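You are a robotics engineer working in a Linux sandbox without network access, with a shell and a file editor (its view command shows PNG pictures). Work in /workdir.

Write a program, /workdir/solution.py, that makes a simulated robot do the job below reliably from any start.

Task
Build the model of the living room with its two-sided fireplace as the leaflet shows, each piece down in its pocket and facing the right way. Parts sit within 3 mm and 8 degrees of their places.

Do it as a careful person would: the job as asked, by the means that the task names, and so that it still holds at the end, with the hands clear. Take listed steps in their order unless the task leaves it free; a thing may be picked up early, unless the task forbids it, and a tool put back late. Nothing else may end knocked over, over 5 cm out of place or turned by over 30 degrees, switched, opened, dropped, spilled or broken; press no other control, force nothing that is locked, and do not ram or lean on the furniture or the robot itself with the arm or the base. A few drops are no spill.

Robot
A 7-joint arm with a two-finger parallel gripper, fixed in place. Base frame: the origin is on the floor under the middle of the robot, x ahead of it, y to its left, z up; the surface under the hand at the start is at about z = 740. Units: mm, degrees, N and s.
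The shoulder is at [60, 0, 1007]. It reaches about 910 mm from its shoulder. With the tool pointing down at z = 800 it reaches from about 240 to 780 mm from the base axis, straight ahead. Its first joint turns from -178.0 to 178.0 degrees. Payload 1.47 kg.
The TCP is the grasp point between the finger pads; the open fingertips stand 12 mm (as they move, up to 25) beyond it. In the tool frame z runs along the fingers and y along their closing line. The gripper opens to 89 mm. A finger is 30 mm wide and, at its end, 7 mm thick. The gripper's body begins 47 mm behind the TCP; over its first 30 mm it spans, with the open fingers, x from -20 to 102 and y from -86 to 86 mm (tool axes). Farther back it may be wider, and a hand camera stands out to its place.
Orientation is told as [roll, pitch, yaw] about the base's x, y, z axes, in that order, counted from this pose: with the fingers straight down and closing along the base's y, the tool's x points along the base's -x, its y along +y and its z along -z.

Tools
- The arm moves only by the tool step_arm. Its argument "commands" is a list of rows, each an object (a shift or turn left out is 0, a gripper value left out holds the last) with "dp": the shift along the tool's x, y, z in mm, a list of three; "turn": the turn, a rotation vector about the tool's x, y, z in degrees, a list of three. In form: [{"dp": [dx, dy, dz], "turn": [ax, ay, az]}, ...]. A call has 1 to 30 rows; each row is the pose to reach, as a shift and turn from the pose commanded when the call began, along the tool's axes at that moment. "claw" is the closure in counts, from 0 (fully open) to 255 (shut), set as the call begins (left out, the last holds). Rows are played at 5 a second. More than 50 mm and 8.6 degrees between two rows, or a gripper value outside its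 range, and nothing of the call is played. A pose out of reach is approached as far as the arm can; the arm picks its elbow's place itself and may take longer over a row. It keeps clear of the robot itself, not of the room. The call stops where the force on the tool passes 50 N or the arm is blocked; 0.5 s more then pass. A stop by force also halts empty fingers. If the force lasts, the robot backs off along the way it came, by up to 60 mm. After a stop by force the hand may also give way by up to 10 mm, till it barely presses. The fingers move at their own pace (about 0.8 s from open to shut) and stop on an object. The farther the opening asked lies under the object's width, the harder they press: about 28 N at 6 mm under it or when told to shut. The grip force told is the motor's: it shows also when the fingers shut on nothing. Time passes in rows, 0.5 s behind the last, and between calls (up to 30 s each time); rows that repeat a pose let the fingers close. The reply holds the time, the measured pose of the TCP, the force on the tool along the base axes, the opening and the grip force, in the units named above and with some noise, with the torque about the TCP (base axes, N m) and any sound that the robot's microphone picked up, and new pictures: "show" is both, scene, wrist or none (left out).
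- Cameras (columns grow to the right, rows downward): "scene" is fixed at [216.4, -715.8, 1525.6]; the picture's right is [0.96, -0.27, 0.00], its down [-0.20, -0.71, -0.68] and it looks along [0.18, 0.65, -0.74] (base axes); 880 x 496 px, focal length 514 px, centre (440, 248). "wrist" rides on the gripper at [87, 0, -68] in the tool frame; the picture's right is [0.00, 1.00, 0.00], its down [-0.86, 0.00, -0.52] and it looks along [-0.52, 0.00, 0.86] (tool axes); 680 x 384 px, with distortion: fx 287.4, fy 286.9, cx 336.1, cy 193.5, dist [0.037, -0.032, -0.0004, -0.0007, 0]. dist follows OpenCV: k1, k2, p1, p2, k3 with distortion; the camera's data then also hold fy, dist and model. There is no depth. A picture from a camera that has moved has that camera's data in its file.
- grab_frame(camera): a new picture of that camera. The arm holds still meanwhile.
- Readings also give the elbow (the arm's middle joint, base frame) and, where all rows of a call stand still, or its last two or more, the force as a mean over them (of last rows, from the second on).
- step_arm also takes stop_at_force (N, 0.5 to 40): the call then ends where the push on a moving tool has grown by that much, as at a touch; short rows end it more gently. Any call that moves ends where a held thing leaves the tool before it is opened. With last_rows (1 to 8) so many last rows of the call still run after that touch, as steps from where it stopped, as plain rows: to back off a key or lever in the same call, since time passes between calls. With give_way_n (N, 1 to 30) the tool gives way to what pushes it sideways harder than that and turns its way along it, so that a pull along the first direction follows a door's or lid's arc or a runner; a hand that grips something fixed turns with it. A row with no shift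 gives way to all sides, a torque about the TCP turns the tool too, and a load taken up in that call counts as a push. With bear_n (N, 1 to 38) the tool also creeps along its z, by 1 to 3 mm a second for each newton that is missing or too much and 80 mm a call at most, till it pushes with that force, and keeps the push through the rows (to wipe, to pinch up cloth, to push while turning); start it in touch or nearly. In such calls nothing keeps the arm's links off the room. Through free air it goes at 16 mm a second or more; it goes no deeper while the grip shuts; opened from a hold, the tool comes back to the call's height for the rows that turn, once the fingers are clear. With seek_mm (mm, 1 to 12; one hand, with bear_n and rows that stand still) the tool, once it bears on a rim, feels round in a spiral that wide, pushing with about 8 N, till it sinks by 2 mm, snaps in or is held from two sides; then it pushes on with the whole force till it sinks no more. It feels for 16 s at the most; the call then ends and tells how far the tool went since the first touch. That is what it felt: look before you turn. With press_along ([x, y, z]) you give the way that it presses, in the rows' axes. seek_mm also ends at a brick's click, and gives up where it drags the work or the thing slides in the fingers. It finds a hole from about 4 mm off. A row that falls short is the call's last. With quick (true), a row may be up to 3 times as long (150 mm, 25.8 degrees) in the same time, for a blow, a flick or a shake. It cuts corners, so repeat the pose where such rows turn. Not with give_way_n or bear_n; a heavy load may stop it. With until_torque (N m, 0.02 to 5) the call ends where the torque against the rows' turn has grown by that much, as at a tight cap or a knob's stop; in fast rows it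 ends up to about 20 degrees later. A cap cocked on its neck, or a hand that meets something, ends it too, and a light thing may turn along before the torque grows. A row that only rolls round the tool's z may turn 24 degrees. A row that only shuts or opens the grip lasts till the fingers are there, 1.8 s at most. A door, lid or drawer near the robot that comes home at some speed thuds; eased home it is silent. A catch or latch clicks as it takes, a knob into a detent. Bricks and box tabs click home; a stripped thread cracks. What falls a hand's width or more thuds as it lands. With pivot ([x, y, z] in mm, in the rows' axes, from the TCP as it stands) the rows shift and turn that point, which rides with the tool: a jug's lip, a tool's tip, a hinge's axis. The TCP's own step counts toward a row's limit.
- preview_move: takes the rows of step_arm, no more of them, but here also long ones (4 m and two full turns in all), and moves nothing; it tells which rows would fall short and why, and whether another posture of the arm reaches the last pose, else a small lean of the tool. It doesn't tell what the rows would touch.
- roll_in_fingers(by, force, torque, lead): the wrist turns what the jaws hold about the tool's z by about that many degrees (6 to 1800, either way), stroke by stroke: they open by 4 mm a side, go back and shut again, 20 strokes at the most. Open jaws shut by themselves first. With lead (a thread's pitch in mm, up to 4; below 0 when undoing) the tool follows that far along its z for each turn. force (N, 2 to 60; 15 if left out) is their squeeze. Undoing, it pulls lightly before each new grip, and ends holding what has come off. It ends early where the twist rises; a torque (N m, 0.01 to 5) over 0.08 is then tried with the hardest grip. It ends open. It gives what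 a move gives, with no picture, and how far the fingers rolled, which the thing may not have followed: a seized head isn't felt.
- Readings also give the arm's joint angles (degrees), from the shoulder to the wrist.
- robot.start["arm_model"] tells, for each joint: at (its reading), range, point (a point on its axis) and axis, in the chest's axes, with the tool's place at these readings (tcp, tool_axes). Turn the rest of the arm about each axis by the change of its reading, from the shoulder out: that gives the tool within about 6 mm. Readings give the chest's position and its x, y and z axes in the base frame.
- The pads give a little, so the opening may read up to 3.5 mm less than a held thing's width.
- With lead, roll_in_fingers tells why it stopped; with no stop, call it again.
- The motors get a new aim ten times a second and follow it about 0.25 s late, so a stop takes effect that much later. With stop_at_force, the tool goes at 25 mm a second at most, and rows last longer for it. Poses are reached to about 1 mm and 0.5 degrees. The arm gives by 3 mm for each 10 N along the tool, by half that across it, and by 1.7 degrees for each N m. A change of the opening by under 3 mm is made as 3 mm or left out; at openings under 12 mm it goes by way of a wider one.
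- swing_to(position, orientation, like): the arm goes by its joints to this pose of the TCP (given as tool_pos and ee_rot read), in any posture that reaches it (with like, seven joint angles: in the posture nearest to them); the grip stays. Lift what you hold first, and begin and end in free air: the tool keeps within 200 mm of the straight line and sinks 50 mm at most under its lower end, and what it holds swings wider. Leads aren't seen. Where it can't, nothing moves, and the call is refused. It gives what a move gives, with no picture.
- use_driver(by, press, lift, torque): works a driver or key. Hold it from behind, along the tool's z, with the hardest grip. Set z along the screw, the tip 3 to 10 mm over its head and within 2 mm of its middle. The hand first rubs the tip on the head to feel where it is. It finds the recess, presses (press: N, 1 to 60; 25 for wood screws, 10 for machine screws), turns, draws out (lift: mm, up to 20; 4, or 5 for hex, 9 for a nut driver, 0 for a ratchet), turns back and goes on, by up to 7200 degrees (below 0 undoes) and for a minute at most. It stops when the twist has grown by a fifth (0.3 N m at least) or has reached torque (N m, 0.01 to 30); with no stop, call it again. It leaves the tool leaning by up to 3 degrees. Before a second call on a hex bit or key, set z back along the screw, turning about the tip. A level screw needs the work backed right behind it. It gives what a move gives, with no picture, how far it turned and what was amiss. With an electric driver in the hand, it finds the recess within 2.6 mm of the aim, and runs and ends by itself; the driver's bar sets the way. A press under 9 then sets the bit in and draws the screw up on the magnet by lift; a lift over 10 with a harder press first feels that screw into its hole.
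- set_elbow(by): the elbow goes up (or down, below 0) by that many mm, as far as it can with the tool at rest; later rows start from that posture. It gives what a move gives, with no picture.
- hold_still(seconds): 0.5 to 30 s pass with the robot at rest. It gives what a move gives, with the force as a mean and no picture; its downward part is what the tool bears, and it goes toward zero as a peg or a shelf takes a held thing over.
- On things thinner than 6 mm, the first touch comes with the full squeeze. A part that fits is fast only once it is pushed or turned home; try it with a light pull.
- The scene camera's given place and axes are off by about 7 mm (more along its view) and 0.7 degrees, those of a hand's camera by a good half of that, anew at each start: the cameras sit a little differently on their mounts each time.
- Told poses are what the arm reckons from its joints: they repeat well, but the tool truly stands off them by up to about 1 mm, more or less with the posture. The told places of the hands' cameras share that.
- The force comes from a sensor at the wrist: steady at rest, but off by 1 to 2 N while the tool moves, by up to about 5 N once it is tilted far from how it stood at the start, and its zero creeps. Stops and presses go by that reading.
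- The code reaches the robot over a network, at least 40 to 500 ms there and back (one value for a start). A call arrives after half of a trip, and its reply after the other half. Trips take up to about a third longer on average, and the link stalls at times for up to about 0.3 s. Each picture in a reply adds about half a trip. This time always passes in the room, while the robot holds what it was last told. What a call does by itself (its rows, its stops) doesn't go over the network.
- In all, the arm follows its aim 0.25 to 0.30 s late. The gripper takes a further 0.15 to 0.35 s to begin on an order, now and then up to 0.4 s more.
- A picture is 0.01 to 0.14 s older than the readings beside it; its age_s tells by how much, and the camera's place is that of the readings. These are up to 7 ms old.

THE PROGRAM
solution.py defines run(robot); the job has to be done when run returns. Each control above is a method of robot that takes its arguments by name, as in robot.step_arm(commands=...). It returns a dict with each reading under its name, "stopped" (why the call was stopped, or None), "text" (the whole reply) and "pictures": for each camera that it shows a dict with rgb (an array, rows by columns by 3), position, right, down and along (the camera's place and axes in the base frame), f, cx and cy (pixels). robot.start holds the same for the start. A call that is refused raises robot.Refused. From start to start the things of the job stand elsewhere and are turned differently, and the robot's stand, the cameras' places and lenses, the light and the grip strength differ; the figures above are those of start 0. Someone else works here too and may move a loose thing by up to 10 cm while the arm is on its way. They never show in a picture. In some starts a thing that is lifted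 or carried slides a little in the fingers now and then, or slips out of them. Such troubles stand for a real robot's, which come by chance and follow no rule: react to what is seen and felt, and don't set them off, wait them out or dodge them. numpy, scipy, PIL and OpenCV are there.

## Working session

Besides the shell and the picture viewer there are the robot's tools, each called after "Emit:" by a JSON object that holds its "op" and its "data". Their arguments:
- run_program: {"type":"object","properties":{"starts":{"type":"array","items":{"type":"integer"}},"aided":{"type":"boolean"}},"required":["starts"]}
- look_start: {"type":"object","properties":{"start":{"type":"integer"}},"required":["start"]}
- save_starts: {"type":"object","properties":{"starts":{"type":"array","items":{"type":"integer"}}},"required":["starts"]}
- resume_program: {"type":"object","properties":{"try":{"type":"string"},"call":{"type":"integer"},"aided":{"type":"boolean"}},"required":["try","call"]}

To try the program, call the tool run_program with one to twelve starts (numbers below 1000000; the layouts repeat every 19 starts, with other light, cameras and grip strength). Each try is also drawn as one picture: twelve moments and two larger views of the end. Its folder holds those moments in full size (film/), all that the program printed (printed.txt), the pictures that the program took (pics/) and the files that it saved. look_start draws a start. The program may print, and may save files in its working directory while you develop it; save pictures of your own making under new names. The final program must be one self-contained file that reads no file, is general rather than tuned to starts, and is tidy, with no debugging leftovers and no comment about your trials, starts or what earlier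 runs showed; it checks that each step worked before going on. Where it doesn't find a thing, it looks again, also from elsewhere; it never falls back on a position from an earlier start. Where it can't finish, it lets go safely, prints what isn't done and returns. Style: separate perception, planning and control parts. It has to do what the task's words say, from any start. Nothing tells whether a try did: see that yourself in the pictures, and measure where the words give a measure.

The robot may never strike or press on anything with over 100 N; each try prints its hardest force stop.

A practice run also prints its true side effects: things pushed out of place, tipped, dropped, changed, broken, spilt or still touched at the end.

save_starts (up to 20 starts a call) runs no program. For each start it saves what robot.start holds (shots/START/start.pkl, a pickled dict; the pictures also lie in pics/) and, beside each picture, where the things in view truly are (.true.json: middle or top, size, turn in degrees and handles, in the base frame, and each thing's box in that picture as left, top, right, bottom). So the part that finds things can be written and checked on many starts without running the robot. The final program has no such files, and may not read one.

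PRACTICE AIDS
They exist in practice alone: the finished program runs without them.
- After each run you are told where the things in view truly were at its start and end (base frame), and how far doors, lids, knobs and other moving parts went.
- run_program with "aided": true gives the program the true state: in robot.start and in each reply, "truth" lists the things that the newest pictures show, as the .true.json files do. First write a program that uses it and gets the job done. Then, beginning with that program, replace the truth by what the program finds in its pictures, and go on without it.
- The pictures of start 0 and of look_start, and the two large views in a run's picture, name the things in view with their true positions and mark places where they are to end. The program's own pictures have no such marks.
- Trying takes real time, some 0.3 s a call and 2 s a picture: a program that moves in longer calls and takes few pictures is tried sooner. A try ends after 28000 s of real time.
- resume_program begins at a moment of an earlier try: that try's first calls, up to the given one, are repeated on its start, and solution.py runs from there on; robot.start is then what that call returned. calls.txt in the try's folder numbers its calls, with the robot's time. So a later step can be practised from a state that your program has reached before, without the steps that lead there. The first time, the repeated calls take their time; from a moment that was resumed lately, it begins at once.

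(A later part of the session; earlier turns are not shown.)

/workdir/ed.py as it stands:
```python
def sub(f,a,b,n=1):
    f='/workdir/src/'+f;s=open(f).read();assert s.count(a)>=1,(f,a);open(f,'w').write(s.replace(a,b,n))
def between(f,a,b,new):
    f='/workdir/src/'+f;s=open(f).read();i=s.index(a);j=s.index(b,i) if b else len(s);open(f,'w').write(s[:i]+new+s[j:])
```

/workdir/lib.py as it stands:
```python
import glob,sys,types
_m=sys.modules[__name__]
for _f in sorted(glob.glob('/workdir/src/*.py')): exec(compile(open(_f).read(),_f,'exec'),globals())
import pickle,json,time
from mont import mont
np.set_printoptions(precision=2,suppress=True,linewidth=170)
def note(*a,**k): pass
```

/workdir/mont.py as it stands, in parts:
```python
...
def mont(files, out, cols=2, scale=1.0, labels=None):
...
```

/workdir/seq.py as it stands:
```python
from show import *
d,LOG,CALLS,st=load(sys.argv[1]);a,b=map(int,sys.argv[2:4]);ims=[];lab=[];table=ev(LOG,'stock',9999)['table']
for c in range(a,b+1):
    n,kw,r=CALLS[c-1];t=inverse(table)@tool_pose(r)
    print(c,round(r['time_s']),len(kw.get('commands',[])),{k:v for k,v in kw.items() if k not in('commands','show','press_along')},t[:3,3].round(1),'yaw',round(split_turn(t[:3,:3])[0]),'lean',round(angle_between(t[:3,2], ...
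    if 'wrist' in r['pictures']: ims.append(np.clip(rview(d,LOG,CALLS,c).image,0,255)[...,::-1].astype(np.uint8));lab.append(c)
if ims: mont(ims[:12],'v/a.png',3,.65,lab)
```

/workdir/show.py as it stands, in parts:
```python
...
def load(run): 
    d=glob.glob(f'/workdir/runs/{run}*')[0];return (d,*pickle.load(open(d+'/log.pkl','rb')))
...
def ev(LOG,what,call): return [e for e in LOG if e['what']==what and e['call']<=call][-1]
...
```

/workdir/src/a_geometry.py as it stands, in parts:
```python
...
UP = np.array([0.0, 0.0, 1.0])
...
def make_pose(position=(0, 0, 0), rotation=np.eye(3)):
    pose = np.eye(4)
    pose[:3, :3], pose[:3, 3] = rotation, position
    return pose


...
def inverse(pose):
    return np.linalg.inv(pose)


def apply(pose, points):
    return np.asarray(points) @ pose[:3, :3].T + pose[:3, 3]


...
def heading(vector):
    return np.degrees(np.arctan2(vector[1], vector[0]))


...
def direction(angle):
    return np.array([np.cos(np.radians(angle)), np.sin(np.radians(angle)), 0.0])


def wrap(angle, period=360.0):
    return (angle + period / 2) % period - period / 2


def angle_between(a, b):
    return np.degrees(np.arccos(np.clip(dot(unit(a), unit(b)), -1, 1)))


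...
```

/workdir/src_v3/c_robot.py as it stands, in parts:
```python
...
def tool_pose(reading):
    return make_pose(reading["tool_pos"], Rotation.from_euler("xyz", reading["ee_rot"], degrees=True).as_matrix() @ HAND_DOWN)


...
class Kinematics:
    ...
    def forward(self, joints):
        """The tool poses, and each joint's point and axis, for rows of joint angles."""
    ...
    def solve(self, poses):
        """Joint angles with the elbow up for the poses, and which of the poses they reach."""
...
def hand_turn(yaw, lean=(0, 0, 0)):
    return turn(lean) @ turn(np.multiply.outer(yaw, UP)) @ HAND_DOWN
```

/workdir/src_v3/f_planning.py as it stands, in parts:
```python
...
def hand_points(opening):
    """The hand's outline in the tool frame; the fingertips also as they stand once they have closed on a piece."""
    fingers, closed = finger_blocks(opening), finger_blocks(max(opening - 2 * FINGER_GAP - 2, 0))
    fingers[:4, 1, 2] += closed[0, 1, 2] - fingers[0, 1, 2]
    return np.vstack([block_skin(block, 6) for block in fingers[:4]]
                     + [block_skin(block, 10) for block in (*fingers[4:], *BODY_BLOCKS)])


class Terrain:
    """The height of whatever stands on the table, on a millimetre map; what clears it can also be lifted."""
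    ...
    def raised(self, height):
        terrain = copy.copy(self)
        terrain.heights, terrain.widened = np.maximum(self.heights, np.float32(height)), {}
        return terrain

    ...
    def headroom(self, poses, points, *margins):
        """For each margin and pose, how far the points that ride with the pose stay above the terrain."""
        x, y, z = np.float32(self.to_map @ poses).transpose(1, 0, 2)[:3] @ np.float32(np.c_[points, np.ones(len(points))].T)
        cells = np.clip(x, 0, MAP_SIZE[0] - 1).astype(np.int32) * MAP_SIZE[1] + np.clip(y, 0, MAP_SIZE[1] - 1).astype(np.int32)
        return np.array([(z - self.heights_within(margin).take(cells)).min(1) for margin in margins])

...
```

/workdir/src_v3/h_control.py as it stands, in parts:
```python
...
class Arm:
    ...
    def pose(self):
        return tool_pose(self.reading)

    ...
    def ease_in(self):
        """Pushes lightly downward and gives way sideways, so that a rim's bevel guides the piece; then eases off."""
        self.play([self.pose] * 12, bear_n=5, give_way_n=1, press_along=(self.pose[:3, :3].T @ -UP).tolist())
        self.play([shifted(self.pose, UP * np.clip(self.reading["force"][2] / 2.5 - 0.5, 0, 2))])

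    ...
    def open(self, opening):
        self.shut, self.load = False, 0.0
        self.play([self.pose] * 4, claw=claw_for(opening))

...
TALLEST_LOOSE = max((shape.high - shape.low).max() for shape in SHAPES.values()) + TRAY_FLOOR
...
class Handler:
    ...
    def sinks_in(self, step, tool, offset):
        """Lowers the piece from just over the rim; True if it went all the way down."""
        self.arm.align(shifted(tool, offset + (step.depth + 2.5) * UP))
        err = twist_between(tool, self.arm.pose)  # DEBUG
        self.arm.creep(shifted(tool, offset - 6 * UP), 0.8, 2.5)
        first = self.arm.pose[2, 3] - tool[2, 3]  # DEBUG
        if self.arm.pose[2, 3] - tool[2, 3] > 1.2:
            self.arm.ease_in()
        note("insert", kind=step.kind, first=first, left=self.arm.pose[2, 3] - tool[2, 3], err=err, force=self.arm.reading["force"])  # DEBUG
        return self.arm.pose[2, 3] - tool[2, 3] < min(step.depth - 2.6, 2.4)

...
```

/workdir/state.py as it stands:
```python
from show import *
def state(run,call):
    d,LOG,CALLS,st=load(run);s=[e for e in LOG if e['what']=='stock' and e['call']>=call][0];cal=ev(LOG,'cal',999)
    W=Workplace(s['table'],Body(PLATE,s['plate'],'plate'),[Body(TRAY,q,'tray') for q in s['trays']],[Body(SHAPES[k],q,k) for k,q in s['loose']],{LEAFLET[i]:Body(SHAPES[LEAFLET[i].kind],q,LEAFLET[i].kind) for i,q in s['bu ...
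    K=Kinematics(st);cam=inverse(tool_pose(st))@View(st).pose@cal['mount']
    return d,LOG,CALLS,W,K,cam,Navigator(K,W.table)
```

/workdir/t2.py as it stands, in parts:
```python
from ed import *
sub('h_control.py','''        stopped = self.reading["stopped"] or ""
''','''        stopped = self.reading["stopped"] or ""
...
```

Emit:
{"op": "run_program", "data": {"starts": [102,107,109,110,112,115]}}

```text
start 102: the program ran to its end; ended at 1719 s after 552 calls; force stops 0; side effects: none; picture: runs/024_start102/film.png
truly, at the start (base frame, mm): model hearth middle [127.0, 595.0, 753.0], turned 53.0 degrees; model log fire middle [52.0, 556.0, 760.0], turned 90.0 degrees; model firebox middle [564.0, 262.0, 776.0], turned 76.0 degrees; model mantel middle [508.0, 188.0, 750.0], turned 52.0 degrees; model chimney middle [705.0, 228.0, 768.0], turned 54.0 degrees; model sofa corner middle [-71.0, 548.0, 766.0], turned -36.0 degrees; model sofa seat middle [-13.0, 500.0, 766.0], turned -42.0 degrees; model sofa seat middle [94.0, 516.0, 766.0], turned -43.0 degrees; model coffee table middle [37.0, 667.0, 757.0], turned 47.0 degrees; model media unit middle [101.0, 714.0, 758.0], turned -37.0 degrees; model television middle [678.0, 167.0, 767.0], turned 74.0 degrees; model ottoman middle [46.0, 454.0, 758.0], turned -39.0 degrees; model ottoman middle [474.0, 119.0, 758.0], turned -69.0 degrees; model armchair middle [-22.0, 609.0, 771.0], turned -34.0 degrees; model armchair middle [561.0, 45.0, 771.0], turned 45.0 degrees; model pedestal table middle [575.0, 134.0, 765.0], turned -39.0 degrees
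truly, at the end (base frame, mm): model hearth middle [336.0, 385.0, 763.0], turned -39.0 degrees; model log fire middle [336.0, 385.0, 782.0], turned 141.0 degrees; model firebox middle [336.0, 385.0, 798.0], turned 142.0 degrees; model mantel middle [336.0, 385.0, 818.0], turned 143.0 degrees; model chimney middle [336.0, 385.0, 846.0], turned 143.0 degrees; model sofa corner middle [152.0, 414.0, 776.0], turned -39.0 degrees; model sofa seat middle [181.0, 451.0, 776.0], turned -129.0 degrees; model sofa seat middle [188.0, 385.0, 776.0], turned -39.0 degrees; model coffee table middle [258.0, 433.0, 767.0], turned 141.0 degrees; model media unit middle [303.0, 538.0, 768.0], turned -39.0 degrees; model television middle [303.0, 538.0, 799.0], turned -38.0 degrees; model ottoman middle [408.0, 382.0, 768.0], turned -159.0 degrees; model ottoman middle [331.0, 287.0, 768.0], turned 99.0 degrees; model armchair middle [375.0, 252.0, 781.0], turned 51.0 degrees; model armchair middle [451.0, 347.0, 781.0], turned 51.0 degrees; model pedestal table middle [409.0, 304.0, 775.0], turned -168.0 degrees
chimney: the piece is not where it was; looking again
armchair: the way to the piece is not free; looking again
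built

start 107: the program ran to its end; ended at 1610 s after 529 calls; force stops 0; side effects: none; picture: runs/024_start107/film.png
truly, at the start (base frame, mm): model hearth middle [503.0, 298.0, 753.0], turned 1.0 degrees; model log fire middle [423.0, 327.0, 760.0], turned 94.0 degrees; model firebox middle [493.0, -246.0, 776.0], turned 177.0 degrees; model mantel middle [412.0, -261.0, 750.0], turned 30.0 degrees; model chimney middle [547.0, -364.0, 768.0], turned 1.0 degrees; model sofa corner middle [344.0, 424.0, 766.0], turned -88.0 degrees; model sofa seat middle [341.0, 349.0, 766.0], turned -94.0 degrees; model sofa seat middle [421.0, 275.0, 766.0], turned -95.0 degrees; model coffee table middle [504.0, 413.0, 757.0], turned -5.0 degrees; model media unit middle [580.0, 392.0, 758.0], turned -89.0 degrees; model television middle [530.0, -429.0, 762.0], turned 164.0 degrees; model ottoman middle [360.0, 265.0, 758.0], turned 145.0 degrees; model ottoman middle [430.0, -377.0, 758.0], turned -139.0 degrees; model armchair middle [419.0, 406.0, 771.0], turned 116.0 degrees; model armchair middle [335.0, -339.0, 771.0], turned -22.0 degrees; model pedestal table middle [491.0, -329.0, 765.0], turned -153.0 degrees
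truly, at the end (base frame, mm): model hearth middle [451.0, 1.0, 763.0], turned -91.0 degrees; model log fire middle [451.0, 1.0, 782.0], turned 89.0 degrees; model firebox middle [451.0, 2.0, 798.0], turned -91.0 degrees; model mantel middle [451.0, 2.0, 818.0], turned 88.0 degrees; model chimney middle [452.0, 2.0, 846.0], turned 89.0 degrees; model sofa corner middle [363.0, 167.0, 776.0], turned -92.0 degrees; model sofa seat middle [410.0, 165.0, 776.0], turned 178.0 degrees; model sofa seat middle [362.0, 119.0, 776.0], turned -92.0 degrees; model coffee table middle [442.0, 92.0, 767.0], turned -91.0 degrees; model media unit middle [553.0, 122.0, 768.0], turned -91.0 degrees; model television middle [553.0, 122.0, 799.0], turned -91.0 degrees; model ottoman middle [370.0, -54.0, 768.0], turned 171.0 degrees; model ottoman middle [492.0, -57.0, 768.0], turned -133.0 degrees; model armchair middle [369.0, -109.0, 781.0], turned -2.0 degrees; model armchair middle [490.0, -113.0, 781.0], turned -1.0 degrees; model pedestal table middle [429.0, -105.0, 775.0], turned -144.0 degrees
armchair: the way with the piece is not free; looking again
topple vase the piece is not where it was
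vase: the piece did not stay as it was put; looking again
built

start 109: the program ran to its end; ended at 1788 s after 562 calls; force stops 0; side effects: none; picture: runs/024_start109/film.png
truly, at the start (base frame, mm): model hearth middle [512.0, 173.0, 753.0], turned -3.0 degrees; model log fire middle [450.0, 224.0, 760.0], turned -144.0 degrees; model firebox middle [467.0, -353.0, 776.0], turned -8.0 degrees; model mantel middle [387.0, -348.0, 750.0], turned -4.0 degrees; model chimney middle [470.0, -481.0, 768.0], turned 160.0 degrees; model sofa corner middle [363.0, 311.0, 766.0], turned -92.0 degrees; model sofa seat middle [577.0, 309.0, 766.0], turned -91.0 degrees; model sofa seat middle [436.0, 173.0, 766.0], turned -179.0 degrees; model coffee table middle [514.0, 262.0, 757.0], turned 3.0 degrees; model media unit middle [596.0, 219.0, 758.0], turned 109.0 degrees; model television middle [507.0, -553.0, 762.0], turned -20.0 degrees; model ottoman middle [377.0, 155.0, 758.0], turned -92.0 degrees; model ottoman middle [289.0, -329.0, 758.0], turned -82.0 degrees; model armchair middle [441.0, 305.0, 771.0], turned -90.0 degrees; model armchair middle [298.0, -473.0, 771.0], turned -11.0 degrees; model pedestal table middle [380.0, -479.0, 765.0], turned -151.0 degrees
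truly, at the end (base frame, mm): model hearth middle [456.0, -118.0, 763.0], turned -95.0 degrees; model log fire middle [455.0, -118.0, 782.0], turned 85.0 degrees; model firebox middle [456.0, -118.0, 798.0], turned -95.0 degrees; model mantel middle [456.0, -118.0, 818.0], turned 84.0 degrees; model chimney middle [456.0, -118.0, 846.0], turned -96.0 degrees; model sofa corner middle [377.0, 52.0, 776.0], turned -95.0 degrees; model sofa seat middle [424.0, 48.0, 776.0], turned 175.0 degrees; model sofa seat middle [372.0, 5.0, 776.0], turned -95.0 degrees; model coffee table middle [451.0, -26.0, 767.0], turned 85.0 degrees; model media unit middle [564.0, -3.0, 768.0], turned 85.0 degrees; model television middle [564.0, -3.0, 799.0], turned -94.0 degrees; model ottoman middle [371.0, -169.0, 768.0], turned 134.0 degrees; model ottoman middle [493.0, -178.0, 768.0], turned -133.0 degrees; model armchair middle [488.0, -234.0, 781.0], turned -5.0 degrees; model armchair middle [367.0, -225.0, 781.0], turned -5.0 degrees; model pedestal table middle [429.0, -223.0, 775.0], turned -78.0 degrees
fire: the piece is not where it was; looking again
built

start 110: the program ran to its end; ended at 1652 s after 519 calls; force stops 0; side effects: none; picture: runs/024_start110/film.png
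truly, at the start (base frame, mm): model hearth middle [291.0, 515.0, 753.0], turned 45.0 degrees; model log fire middle [217.0, 523.0, 760.0], turned -147.0 degrees; model firebox middle [652.0, 131.0, 776.0], turned 40.0 degrees; model mantel middle [576.0, 53.0, 750.0], turned 49.0 degrees; model chimney middle [796.0, 88.0, 768.0], turned 46.0 degrees; model sofa corner middle [89.0, 496.0, 766.0], turned -44.0 degrees; model sofa seat middle [161.0, 401.0, 766.0], turned -119.0 degrees; model sofa seat middle [227.0, 444.0, 766.0], turned -172.0 degrees; model coffee table middle [338.0, 569.0, 757.0], turned -44.0 degrees; model media unit middle [224.0, 621.0, 758.0], turned 24.0 degrees; model television middle [730.0, 61.0, 767.0], turned -179.0 degrees; model ottoman middle [191.0, 356.0, 758.0], turned -138.0 degrees; model ottoman middle [650.0, -142.0, 753.0], turned 12.0 degrees; model armchair middle [146.0, 533.0, 771.0], turned -90.0 degrees; model armchair middle [612.0, -30.0, 771.0], turned -87.0 degrees; model pedestal table middle [495.0, 33.0, 765.0], turned -85.0 degrees
truly, at the end (base frame, mm): model hearth middle [471.0, 279.0, 763.0], turned -47.0 degrees; model log fire middle [470.0, 279.0, 782.0], turned 133.0 degrees; model firebox middle [471.0, 279.0, 798.0], turned -47.0 degrees; model mantel middle [471.0, 279.0, 818.0], turned 133.0 degrees; model chimney middle [471.0, 279.0, 846.0], turned -47.0 degrees; model sofa corner middle [291.0, 334.0, 776.0], turned -47.0 degrees; model sofa seat middle [324.0, 299.0, 776.0], turned -46.0 degrees; model sofa seat middle [325.0, 366.0, 776.0], turned -137.0 degrees; model coffee table middle [399.0, 337.0, 767.0], turned -46.0 degrees; model media unit middle [457.0, 437.0, 768.0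], turned 133.0 degrees; model television middle [457.0, 437.0, 799.0], turned -47.0 degrees; model ottoman middle [540.0, 266.0, 768.0], turned 108.0 degrees; model ottoman middle [451.0, 183.0, 768.0], turned -85.0 degrees; model armchair middle [490.0, 142.0, 781.0], turned 43.0 degrees; model armchair middle [578.0, 226.0, 781.0], turned 44.0 degrees; model pedestal table middle [530.0, 189.0, 775.0], turned 132.0 degrees
pedestal: the way with the piece is not free; looking again
built

start 112: the program ran to its end; ended at 1525 s after 451 calls; force stops 0; side effects: none; picture: runs/024_start112/film.png
truly, at the start (base frame, mm): model hearth middle [487.0, 172.0, 753.0], turned 6.0 degrees; model log fire middle [380.0, 207.0, 760.0], turned 173.0 degrees; model firebox middle [537.0, -311.0, 774.0], turned 4.0 degrees; model mantel middle [418.0, -352.0, 750.0], turned 178.0 degrees; model chimney middle [602.0, -480.0, 768.0], turned 7.0 degrees; model sofa corner middle [320.0, 286.0, 766.0], turned -83.0 degrees; model sofa seat middle [318.0, 179.0, 766.0], turned -158.0 degrees; model sofa seat middle [407.0, 142.0, 766.0], turned -90.0 degrees; model coffee table middle [480.0, 286.0, 757.0], turned 0.0 degrees; model media unit middle [557.0, 271.0, 758.0], turned -84.0 degrees; model television middle [524.0, -427.0, 767.0], turned -145.0 degrees; model ottoman middle [326.0, 115.0, 758.0], turned -20.0 degrees; model ottoman middle [351.0, -376.0, 758.0], turned -152.0 degrees; model armchair middle [420.0, 293.0, 771.0], turned 33.0 degrees; model armchair middle [386.0, -482.0, 771.0], turned -26.0 degrees; model pedestal table middle [400.0, -564.0, 760.0], turned 4.0 degrees
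truly, at the end (base frame, mm): model sofa seat middle [417.0, 35.0, 776.0], turned -177.0 degrees; model coffee table middle [480.0, 286.0, 757.0], turned 0.0 degrees; model media unit middle [626.0, 3.0, 753.0], turned 93.0 degrees; model television middle [524.0, -427.0, 767.0], turned -145.0 degrees; model ottoman middle [326.0, 115.0, 758.0], turned -20.0 degrees; model ottoman middle [351.0, -376.0, 758.0], turned -152.0 degrees; model armchair middle [420.0, 293.0, 771.0], turned 33.0 degrees; model armchair middle [386.0, -482.0, 771.0], turned -26.0 degrees; model pedestal table middle [400.0, -564.0, 760.0], turned 4.0 degrees; model vase middle [525.0, -564.0, 750.0], turned 179.0 degrees; model potted plant middle [564.0, 156.0, 772.0], turned -86.0 degrees; model floor lamp middle [519.0, -501.0, 782.0], turned 167.0 degrees; model window seat middle [597.0, -362.0, 783.0], turned -88.0 degrees; model parts tray middle [483.0, -420.0, 745.0], turned -86.0 degrees; model floor middle [472.0, -100.0, 750.0], turned -86.0 degrees; teal napkin middle [753.0, -449.0, 762.0], its own corners [[823.0, -456.0, 741.0], [802.0, -546.0, 741.0], [796.0, -446.0, 772.0], [734.0, -390.0, 741.0]], 17% lying open
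topple fire the piece is not where it was
Traceback (most recent call last):
  File "solution.py", line 2297, in run
    try: B.build();print('built')
         ~~~~~~~^^
  File "solution.py", line 2224, in build
    raise Setback(f"the {steps[0].kind} could not be brought to its place")
<run_path>.Setback: the media unit could not be brought to its place

start 115: the program ran to its end; ended at 1962 s after 544 calls; force stops 0; side effects: none; picture: runs/024_start115/film.png
truly, at the start (base frame, mm): model hearth middle [267.0, 572.0, 753.0], turned 47.0 degrees; model log fire middle [136.0, 709.0, 755.0], turned 171.0 degrees; model firebox middle [638.0, 196.0, 776.0], turned 42.0 degrees; model mantel middle [582.0, 138.0, 750.0], turned 46.0 degrees; model chimney middle [783.0, 157.0, 768.0], turned 48.0 degrees; model sofa corner middle [65.0, 547.0, 766.0], turned -42.0 degrees; model sofa seat middle [124.0, 482.0, 766.0], turned -171.0 degrees; model sofa seat middle [235.0, 490.0, 766.0], turned -147.0 degrees; model coffee table middle [186.0, 653.0, 757.0], turned 41.0 degrees; model media unit middle [254.0, 693.0, 758.0], turned -43.0 degrees; model television middle [708.0, 107.0, 767.0], turned 53.0 degrees; model ottoman middle [171.0, 441.0, 758.0], turned -45.0 degrees; model ottoman middle [746.0, 28.0, 753.0], turned 10.0 degrees; model armchair middle [121.0, 602.0, 771.0], turned -40.0 degrees; model armchair middle [620.0, -11.0, 771.0], turned 39.0 degrees; model pedestal table middle [643.0, 77.0, 765.0], turned -45.0 degrees
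truly, at the end (base frame, mm): model hearth middle [452.0, 339.0, 763.0], turned 135.0 degrees; model log fire middle [452.0, 339.0, 782.0], turned 135.0 degrees; model firebox middle [453.0, 340.0, 798.0], turned -45.0 degrees; model mantel middle [453.0, 339.0, 818.0], turned 134.0 degrees; model chimney middle [452.0, 340.0, 846.0], turned 135.0 degrees; model sofa corner middle [271.0, 390.0, 776.0], turned -45.0 degrees; model sofa seat middle [304.0, 357.0, 776.0], turned -46.0 degrees; model sofa seat middle [305.0, 423.0, 776.0], turned -136.0 degrees; model coffee table middle [379.0, 397.0, 767.0], turned -45.0 degrees; model media unit middle [435.0, 496.0, 768.0], turned 135.0 degrees; model television middle [435.0, 496.0, 799.0], turned -45.0 degrees; model ottoman middle [522.0, 329.0, 768.0], turned -162.0 degrees; model ottoman middle [435.0, 243.0, 768.0], turned -37.0 degrees; model armchair middle [475.0, 203.0, 781.0], turned 45.0 degrees; model armchair middle [562.0, 289.0, 781.0], turned 44.0 degrees; model pedestal table middle [514.0, 250.0, 775.0], turned -120.0 degrees
pedestal: the way with the piece is not free; looking again
built
```

```bash
cd /workdir && export OMP_NUM_THREADS=1 OPENBLAS_NUM_THREADS=1; cat > keep.sh <<'E'
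for d in runs/$1_*; do k=keep/$(basename $d); mkdir -p $k; cp $d/pics/*_wrist.png $k/; done
E
sh keep.sh 024; python3 brief.py 024_start{102,107,109,110,112,115} | sed -E 's/\[[0-9]+ [a-z ]+\] //g; s/SLID\([^)]*\) //g; s/ +/ /g' | cut -c1-330 | uniq -f1
```

```text
== 024_start102 552

 48 SETBACK TOPPLED fire FOUND(fire 0.68 tilt89 [-251. 68. 19.]) [55 fire>park] [69 fire>park lean30] 
 126 SETBACK TOPPLED mantel FOUND(mantel 0.74 tilt25 [180. -26. 21.]) [133 mantel lean25] SIGHT(150 0.09) 
 152 SETBACK chimney: the piece is not where it was FOUND(chimney 0.85 tilt0 [386. 125. 28.]) 
 200 SETBACK TOPPLED seat FOUND(seat 0.77 tilt38 [-190. -48. 29.]) [228 seat>park lean23] 
 300 SETBACK TOPPLED armchair FOUND(armchair 0.69 tilt0 [304. -64. 31.]) 
 313 SETBACK armchair: the way to the piece is not free FOUND(armchair 0.73 tilt0 [-395. -50. 31.]) SIGHT(339 0.28) 
 396 SETBACK TOPPLED pedestal FOUND(pedestal 0.69 tilt38 [182. -22. 23.]) [403 pedesta>park] 
 450 SETBACK TOPPLED window FOUND(window 0.74 tilt90 [256. 54. 57.]) [458 window>park lean45] 
 516 SETBACK TOPPLED plant FOUND(plant 0.69 tilt86 [-304. -47. 18.]) [523 plant>park lean41] [535 plant]
== 024_start107 529

 79 SETBACK TOPPLED mantel FOUND(mantel 0.77 tilt0 [118. -1. 25.]) 
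 163 SETBACK TOPPLED media unit FOUND(media unit 0.83 tilt0 [289. -23. 18.]) 
 194 SETBACK TOPPLED coffee table FOUND(coffee table 0.65 tilt0 [-294. 12. 17.]) 
 244 SETBACK TOPPLED armchair FOUND(armchair 0.76 tilt90 [-341. 20. 24.]) [265 armchai>park lean45] 
 280 SETBACK armchair: the way with the piece is not free FOUND(armchair 0.61 tilt0 [-367. -4. 31.]) SIGHT(348 0.00) 
 350 SETBACK TOPPLED vase FOUND(vase 0.70 tilt76 [ 120. -149. 10.]) [358 vase>park] 
 372 SETBACK vase: the piece did not stay as it was put FOUND(vase 0.73 tilt88 [478. -45. 11.]) [380 vase>park lean58] 
 419 SETBACK TOPPLED window FOUND(window 0.63 tilt90 [-321. 15. 57.]) [428 window>park lean45] 
 468 SETBACK TOPPLED lamp FOUND(lamp 0.73 tilt90 [ 301. -147. 18.]) [477 lamp>park lean30] [508 plant]
== 024_start109 562

 35 SETBACK TOPPLED hearth FOUND(hearth 0.89 tilt0 [ 2. 12. 28.]) SIGHT(62 0.00) 
 64 SETBACK fire: the piece is not where it was FOUND(fire 0.71 tilt0 [-335. -116. 20.]) LEFT(96 2.9) 
 152 SETBACK TOPPLED seat FOUND(seat 0.76 tilt0 [-232. -57. 26.]) 
 228 SETBACK TOPPLED television FOUND(television 0.78 tilt97 [-292. -37. 11.]) [235 televis>park] [246 televis>park lean52] 
 284 SETBACK TOPPLED armchair FOUND(armchair 0.81 tilt90 [267. -66. 23.]) [308 armchai>park lean45] 
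 384 SETBACK TOPPLED vase FOUND(vase 0.66 tilt45 [184. -52. 16.]) [391 vase>park] [405 vase>park lean53] 
 441 SETBACK TOPPLED window FOUND(window 0.78 tilt90 [319. -79. 18.]) [450 window>park lean45] [463 window>park lean45] 
 501 SETBACK TOPPLED lamp FOUND(lamp 0.78 tilt90 [-348. -77. 18.]) [511 lamp>park lean60] [537 plant]
== 024_start110 519

 109 SETBACK TOPPLED corner FOUND(corner 0.76 tilt0 [-577. 20. 21.]) 
 170 SETBACK TOPPLED media unit FOUND(media unit 0.84 tilt0 [-356. 76. 18.]) 
 215 SETBACK TOPPLED television FOUND(television 0.54 tilt0 [161. 66. 42.]) 
 245 SETBACK TOPPLED armchair FOUND(armchair 0.84 tilt90 [-476. -19. 19.]) [266 armchai>park lean45] 
 328 SETBACK TOPPLED pedestal FOUND(pedestal 0.55 tilt78 [231. -65. 23.]) [337 pedesta>park] 
 352 SETBACK pedestal: the way with the piece is not free FOUND(pedestal 0.58 tilt78 [-291. -41. 22.]) [361 pedesta>park lean33] 
 399 SETBACK TOPPLED vase FOUND(vase 0.81 tilt92 [-250. 35. 16.]) [406 vase>park] [417 vase>park lean53] 
 465 SETBACK TOPPLED lamp FOUND(lamp 0.79 tilt84 [213. -95. 16.]) [472 lamp>park lean39] [500 plant]
== 024_start112 451
SIGHT(44 0.00) 
 46 SETBACK TOPPLED fire FOUND(fire 0.63 tilt0 [-296. 11. 20.]) LEFT(82 3.0) LEFT(103 3.9) LEFT(109 2.8) LEFT(115 16.5) LEFT(137 6.1) LEFT(142 6.4) LEFT(150 6.3) 
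 167 SETBACK TOPPLED corner FOUND(corner 0.68 tilt90 [-564. -13. 21.]) [174 corner>park lean30] SIGHT(177 0.19) 
 243 SETBACK TOPPLED media unit FOUND(media unit 0.81 tilt0 [-93. 160. 13.]) 
 251 SETBACK no transfer media unit 
 436 SETBACK no transfer media unit
== 024_start115 544

 39 SETBACK TOPPLED hearth FOUND(hearth 0.87 tilt0 [-159. 31. 28.]) 
 91 SETBACK TOPPLED mantel FOUND(mantel 0.83 tilt0 [108. 23. 25.]) 
 134 SETBACK TOPPLED corner FOUND(corner 0.77 tilt0 [-298. 38. 26.]) 
 192 SETBACK TOPPLED media unit FOUND(media unit 0.66 tilt90 [-563. -96. 13.]) [199 media u>park lean45] [211 media u>park lean60] 
 247 SETBACK TOPPLED coffee table FOUND(coffee table 0.75 tilt0 [-267. -3. 17.]) 
 280 SETBACK TOPPLED television FOUND(television 0.47 tilt93 [149. 27. 22.]) [288 televis>park lean27] [301 televis>park lean23] [317 televis>park lean45] [331 televis>park lean45] 
 427 SETBACK TOPPLED pedestal FOUND(pedestal 0.64 tilt79 [-309. -38. 22.]) [435 pedesta>park] 
 449 SETBACK pedestal: the way with the piece is not free FOUND(pedestal 0.62 tilt78 [-412. -25. 22.]) [458 pedesta>park lean33] [525 plant]
```

```bash
cd /workdir && export OMP_NUM_THREADS=1 OPENBLAS_NUM_THREADS=1; python3 show.py 024_start112 26 160 closed insert place seated | sed -E 's/cpu=[0-9.]+ //; s/ +/ /g; s/displaced=False //; s/amount=[0-9.]+ //'| cut -c1-150 | head -48
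```

```text
35 closed kind=hearth width=43.90 want=44.00 off=[-0.67 -0.19 0.01 0.14 -0.18 0.17] marks=296
37 place moved=[ 0.13 0.03 0.05 0.02 -0.01 -0.03] support=0.94 464.64
40 place moved=[ 0.05 -0.2 0.23 0.01 -0.02 -0.01] support=0.90 428.20
41 insert kind=hearth first=-0.29 left=-0.29 err=[ 0.03 0.05 8.61 0.08 -0.05 0.17] force=[0.3, -0.1, 0.0]
43 seated kind=hearth seated=0.86 free=0.87 raised=-0.25 off=[ 0.07 0.1 -0.32 0.13 0.03 0.22] views=1
59 closed kind=fire width=18.00 want=18.00 off=[-0.4 -0.16 0.36 0.19 -0.01 -0.19] marks=94
61 place moved=[ 0.35 0.21 -0.45 0.02 -0.02 0.2 ] support=0.94 80.31
63 place moved=[ 0.01 -0.19 0.27 -0.02 0.01 0.14] support=0.86 90.23
65 insert kind=fire first=-0.50 left=-0.50 err=[-0.26 -0.48 6.1 0.13 0.04 0.12] force=[0.1, -0.1, 0.2]
67 seated kind=fire seated=0.66 free=0.70 raised=-0.45 off=[ 0.54 0.38 -0.89 0.33 -1.67 0.32] views=1
73 closed kind=firebox width=68.00 want=68.00 off=[ 0.14 0.11 0.26 0.08 0.13 -0. ] marks=108
75 place moved=[-0.23 0.27 -0.1 -0.01 0.03 -0.18] support=0.91 134.33
79 place moved=[ 0.07 -0.14 -0.09 -0.01 0.02 -0.19] support=0.69 95.58
82 insert kind=firebox first=3.29 left=2.99 err=[-0.38 -0.48 6.59 0.07 -0.08 0.02] force=[1.1, 0.6, 2.6]
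84 place moved=[ 0. -0.17 0.11 0.02 -0.01 0.2 ] support=0.71 95.95
89 insert kind=firebox first=2.34 left=-0.96 err=[-0.38 -0.21 6.54 -0.05 -0.05 -0.25] force=[1.1, -0.4, 2.7]
91 seated kind=firebox seated=0.41 free=0.62 raised=-1.46 off=[-0.81 -0.03 -1.71 -0.41 -0.27 -0.27] views=1
96 closed kind=mantel width=41.90 want=42.00 off=[-0.37 0.24 0.51 0.28 0.15 -0.02] marks=178
98 place moved=[-0.01 -0.24 0.04 -0. -0. -0.56] support=0.57 60.43
100 place moved=[-0.06 0.36 -0.1 -0.01 -0.01 -0.32] support=0.49 60.17
103 insert kind=mantel first=16.35 left=3.95 err=[ 0.2 -0.26 19.95 -0.4 -0.23 0.05] force=[-0.2, -0.1, -0.3]
105 place moved=[-0.15 -0.06 0.07 0.01 0.01 -0.22] support=0.44 63.00
109 insert kind=mantel first=15.98 left=2.78 err=[ 0.46 0.47 19.38 -0.29 -0.17 0.27] force=[-0.3, 0.0, -0.3]
111 place moved=[ 0.32 0.18 0.01 0. -0.01 0.13] support=0.46 63.00
115 insert kind=mantel first=16.35 left=16.45 err=[ 1.92 0.06 20.35 -0.29 -0.13 0.16] force=[0.7, 0.6, 2.4]
117 place moved=[-0.28 0.24 0.12 -0.01 0.01 -0.26] support=0.50 60.36
121 insert kind=mantel first=15.21 left=-0.59 err=[-1.42 -0.13 20.21 -0.26 -0.25 -0.07] force=[0.6, -0.4, 2.0]
123 seated kind=mantel seated=0.65 free=0.79 raised=-0.98 off=[-1.89 0.39 -1.2 0.06 -0.3 -0.01] views=1
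130 closed kind=chimney width=32.00 want=32.00 off=[ 0.44 0.6 -0.21 -0.19 0.02 0.07] marks=93
132 place moved=[ 0.14 0.2 -0.35 -0.01 0.05 -0.03] support=0.96 2.55
134 place moved=[-0.04 -0.13 0.29 0.01 -0.02 -0.01] support=0.94 3.31
137 insert kind=chimney first=6.29 left=6.09 err=[ 0.19 -0.19 10.09 -0.15 -0.11 0.01] force=[0.3, -0.3, 3.8]
139 place moved=[ 0.05 0.02 0. -0. -0. 0.02] support=0.93 3.50
142 insert kind=chimney first=6.46 left=6.36 err=[ 0.35 -0.2 10.26 -0.1 -0.05 0.02] force=[0.2, -0.6, 3.4]
144 place moved=[ 0.14 0.1 -0.02 -0.02 0.02 -0. ] support=0.97 3.12
150 insert kind=chimney first=6.36 left=6.26 err=[ 1.34 -0.15 9.26 -0.13 -0.06 0.01] force=[0.3, -0.7, 3.4]
152 place moved=[-0.05 0.1 -0.05 0.02 -0.01 0.07] support=0.95 3.49
155 insert kind=chimney first=-0.77 left=-0.77 err=[-1.36 0.3 9.03 -0.08 -0.06 -0.02] force=[0.1, -0.6, 0.5]
157 seated kind=chimney seated=0.73 free=0.83 raised=-0.90 off=[-1.12 0.27 -1.2 0.08 -0.49 -0.06] views=1
```

```bash
cd /workdir && export OMP_NUM_THREADS=1 OPENBLAS_NUM_THREADS=1 && python3 seq.py 024_start112 74 116 >/dev/null
```

```text
(no output)
```

View /workdir/v/a.png

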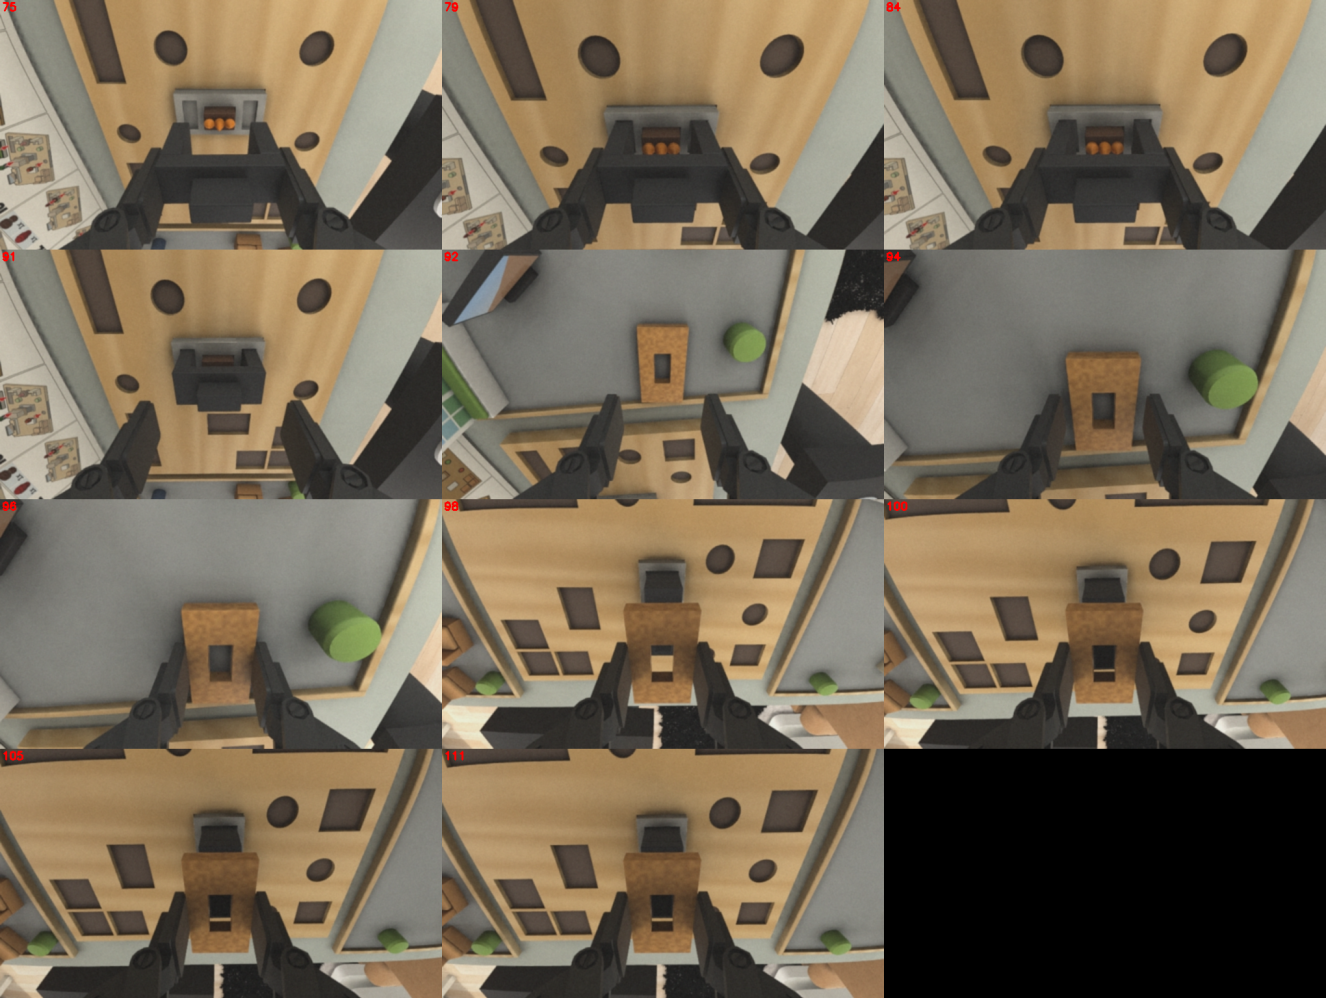

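```bash
cd /workdir && export OMP_NUM_THREADS=1 OPENBLAS_NUM_THREADS=1 && python3 - <<'E'
from ed import *
sub('h_control.py','''        if self.arm.pose[2, 3] - tool[2, 3] > 1.2:
            self.arm.ease_in()
''','''        height = np.inf
        while tool[2, 3] + 1.2 < self.arm.pose[2, 3] < height - 2:
            height = self.arm.pose[2, 3]
            self.arm.ease_in()
''')
E
python3 - <<'E'
from state import *
for run,a,b in (('024_start102',308,311),('024_start107',269,273),('024_start110',341,345),('024_start115',439,443)):
    d,LOG,CALLS,W,K,cam,N=state(run,a);p=ev(LOG,'plan',b);print(run,p['call'],round(p['cost'],1))
    for q in (p['source'],p['target']):
        t=q@p['grasp'];print('  plan',apply(inverse(W.table),t[:3,3]).round(),round(angle_between(t[:3,2],-UP)),K.solve([t])[0][0].round())
    for c in range(a,b+1):
        n,kw,r=CALLS[c-1];t=inverse(W.table)@tool_pose(r)
        print('  ',c,n,len(kw.get('commands',[])),t[:3,3].round(),np.round(r['joint angles']),(r['stopped'] or '')[:60])
E
```

```text
024_start102 310 2.5
  plan [-395.  -53.   43.] 0 [  98.   40.    0.   91.   -0.   49. -138.]
  plan [141.  42.  53.] 0 [ 41.  24.   0. 116.   0.  40.  80.]
   308 step_arm 10 [284. -43. 219.] [121. -42. -94. 110. -14.  67. -83.] 
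   309 set_elbow 0 [283. -43. 219.] [ 170.  -10. -158.  110.   26.   70. -113.] 
   310 step_arm 17 [208. -61. 200.] [ 149.    5. -120.  124.    4.   60. -146.] 
   311 step_arm 25 [-252.  -57.  140.] [ 135.   23.  -53.  113.   22.   55. -149.] 
024_start107 265 6.5
  plan [-334.   26.   44.] 45 [  25.   42.    0.   95.   47.   68. -135.]
  plan [-383.  -17.   40.] 45 [ 62.  45.   0.  90. -44.  72. -45.]
   269 step_arm 2 [-333.   26.  103.] [ 151.  -73. -104.   97.  -27.   64.  -86.] 
   270 step_arm 14 [-334.   26.   48.] [ 153.  -77. -108.   96.  -30.   61.  -88.] 
   271 step_arm 6 [-334.   26.   44.] [ 152.  -77. -108.   97.  -30.   60.  -88.] 
   272 step_arm 4 [-334.   26.   44.] [ 152.  -77. -108.   97.  -30.   60.  -88.] 
   273 step_arm 6 [-334.   26.   56.] [ 152.  -76. -107.   97.  -30.   60.  -87.] 
024_start110 337 9.8
  plan [219. -53.  44.] 18 [ 17.  28.   0. 111. -23.  49. -55.]
  plan [-489.  -35.   42.] 60 [  69.   53.    0.   83.   65.   72. -133.]
   341 step_arm 15 [219. -53.  48.] [ 153.  -41. -128.  108.  -55.   66.  -36.] 
   342 step_arm 6 [220. -53.  44.] [ 153.  -42. -128.  108.  -55.   66.  -35.] 
   343 step_arm 4 [220. -52.  44.] [ 153.  -42. -128.  108.  -55.   66.  -36.] 
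   344 step_arm 6 [220. -52.  56.] [ 153.  -41. -127.  108.  -54.   67.  -37.] 
   345 step_arm 30 [-214.  -25.  108.] [ 173.  -61. -106.  102.  -25.   73.  -63.] 
024_start115 435 9.5
  plan [-322.  -26.   41.] 19 [ 79.  49.   0.  74.  -5.  75. -12.]
  plan [-510.  -58.   41.] 60 [108.  57.   0.  76. -70.  67. 128.]
   439 step_arm 15 [-323.  -26.   45.] [-82. -53. 151.  73.  18.  78. -24.] 
   440 step_arm 5 [-322.  -27.   41.] [-82. -53. 150.  73.  18.  77. -25.] 
   441 step_arm 4 [-321.  -27.   42.] [-82. -53. 150.  73.  18.  77. -25.] 
   442 step_arm 6 [-322.  -26.   53.] [-82. -52. 150.  73.  18.  78. -25.] 
   443 step_arm 24 [-417.   -5.   74.] [-71. -48. 155.  80. -10.  54.  37.] 
```

```bash
cd /workdir && export OMP_NUM_THREADS=1 OPENBLAS_NUM_THREADS=1 && cat > j3.py <<'E'
from show import *
ims=[];lab=[]
for f in sorted(glob.glob(f'runs/{sys.argv[1]}_*/log.pkl')):
    LOG,CALLS,st=pickle.load(open(f,'rb'));J=np.array([st['joint angles']]+[c[2]['joint angles'] for c in CALLS]);im=np.full((130,570,3),255,np.uint8);im[65]=190;im[-1]=0
    for i,c in enumerate(CALLS):
        if c[0]!='step_arm': im[:,i+1]=(0,200,0) if c[0]=='set_elbow' else (255,0,255)
    for j,col in ((1,(255,0,0)),(2,(0,0,255))): cv2.polylines(im,[np.c_[np.arange(len(J)),65-J[:,j]/2.8].astype(np.int32)],False,col)
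    ims.append(im);lab.append(f[5:17])
mont(ims,'v/a.png',3,.8,lab)
E
python3 j3.py '02[234]'
```

```text
(no output)
```

View /workdir/v/a.png

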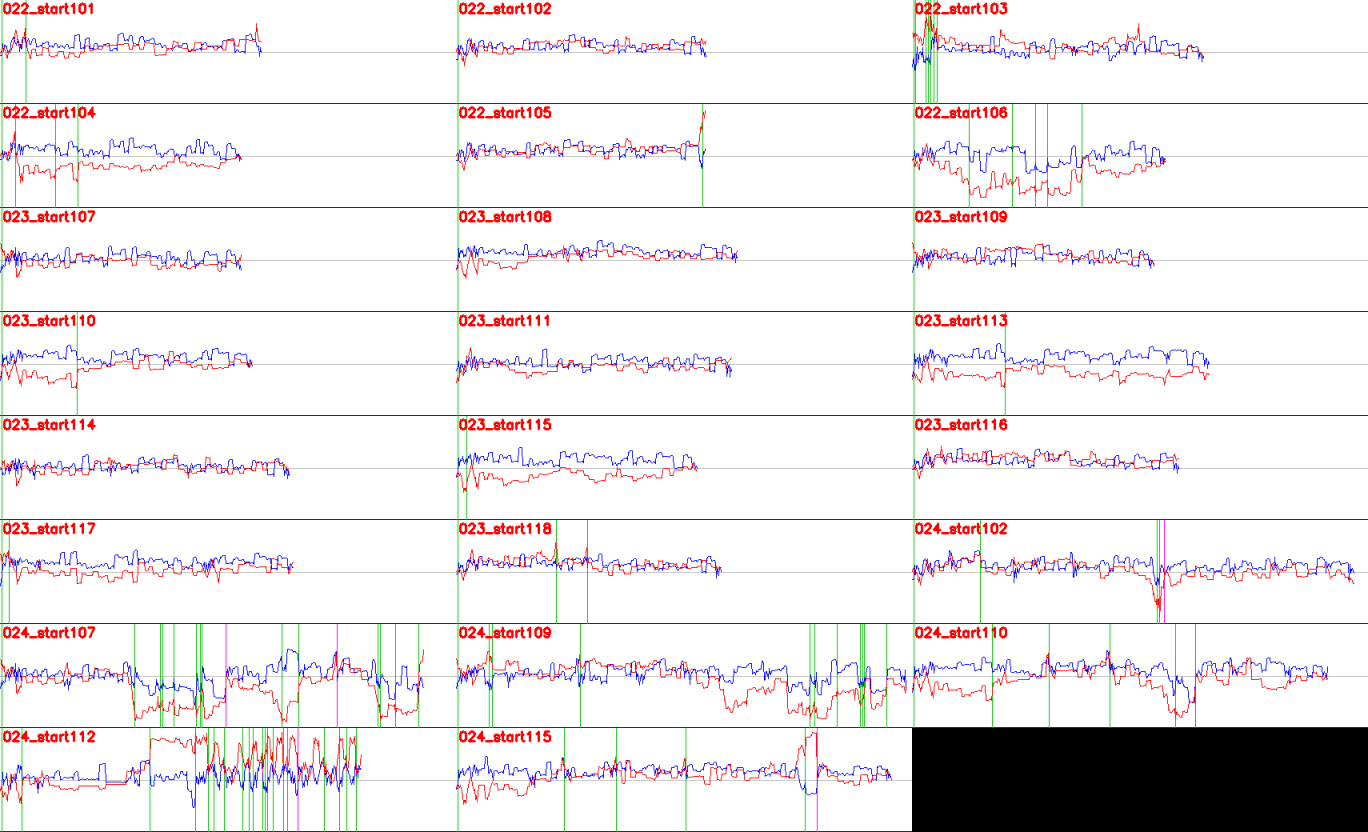

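```bash
cd /workdir && export OMP_NUM_THREADS=1 OPENBLAS_NUM_THREADS=1 && python3 - <<'E'
from state import *
R=[]
for f in sorted(glob.glob('runs/02[234]_*/log.pkl')):
    d,LOG,CALLS,W,K,cam,N=state(f.split('/')[1],0);T=Terrain(W.table,[]).raised(W.table[2,3]+TALLEST_LOOSE+15)
    for i,(n,kw,r) in enumerate(CALLS):
        if n=='swing_to': print(f[5:17],i,round(r['time_s']-CALLS[i-1][2]['time_s'],1),r['stopped'],np.round(CALLS[i-1][2]['joint angles']),np.round(r['joint angles']))
        q=np.array(r['joint angles'])
        if 50<abs(q[2])<100 and 'wrist' in r['pictures'] and r['grip_force']<3:
            p=tool_pose(r);b=np.clip(heading(p[:3,3]),-60,60);g=make_pose(430*direction(b)+(W.table[2,3]+260)*UP,hand_turn(b+180))
            o=[]
            for g in (g,p):
                q1=K.solve([g])[0][0]
                if g is p: q1[6]=q[6]+wrap(q1[6]-q[6])
                P=K.forward(np.linspace(q,q1,20))[0];dev=np.linalg.norm(P[:,:3,3]-np.linspace(p[:3,3],g[:3,3],20),axis=1).max()
                P[:,2,3]+=np.linspace(W.table[2,3]+260-p[2,3],W.table[2,3]+260-g[2,3],20)
                o+=[dev,T.headroom(P,hand_points(89),16).min()]
            R.append(o)
print(len(R));print(np.percentile(R,[0,1,5,50,95,100],axis=0).round())
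E
```

```text
024_start102 314 3.8 None [ 138.   13.  -56.  102.   12.   72. -142.] [ 66. -14.   1. 126.   0.  68.   7.]
024_start107 281 3.4 None [176. -65. -93.  94. -76.  99. -42.] [ 45. -17.   1. 129.   0.  68.   5.]
024_start107 420 3.0 None [  9.  84.  73.  24. -15. 129.  54.] [ 38. -18.   1. 130.   0.  68.   5.]
024_start110 353 3.0 None [176. -64. -94.  96. -23.  80. -59.] [ 65. -14.   2. 126.   1.  68.   7.]
024_start112 371 3.3 None [-175.  -52.   93.   89.   52.   87.   92.] [-52. -16.  -2. 128.  -0.  68.  -6.]
024_start115 450 4.5 None [-71. -48. 164.  84. -39.  51.  81.] [ 65. -14.   2. 126.   0.  68.   7.]
360
[[   4. -102.    1.  -86.]
 [   7.  -45.    2.  -28.]
 [  13.    7.    7.   17.]
 [  41.   90.   38.   88.]
 [ 118.  119.  154.  119.]
 [ 277.  120.  292.  120.]]
```

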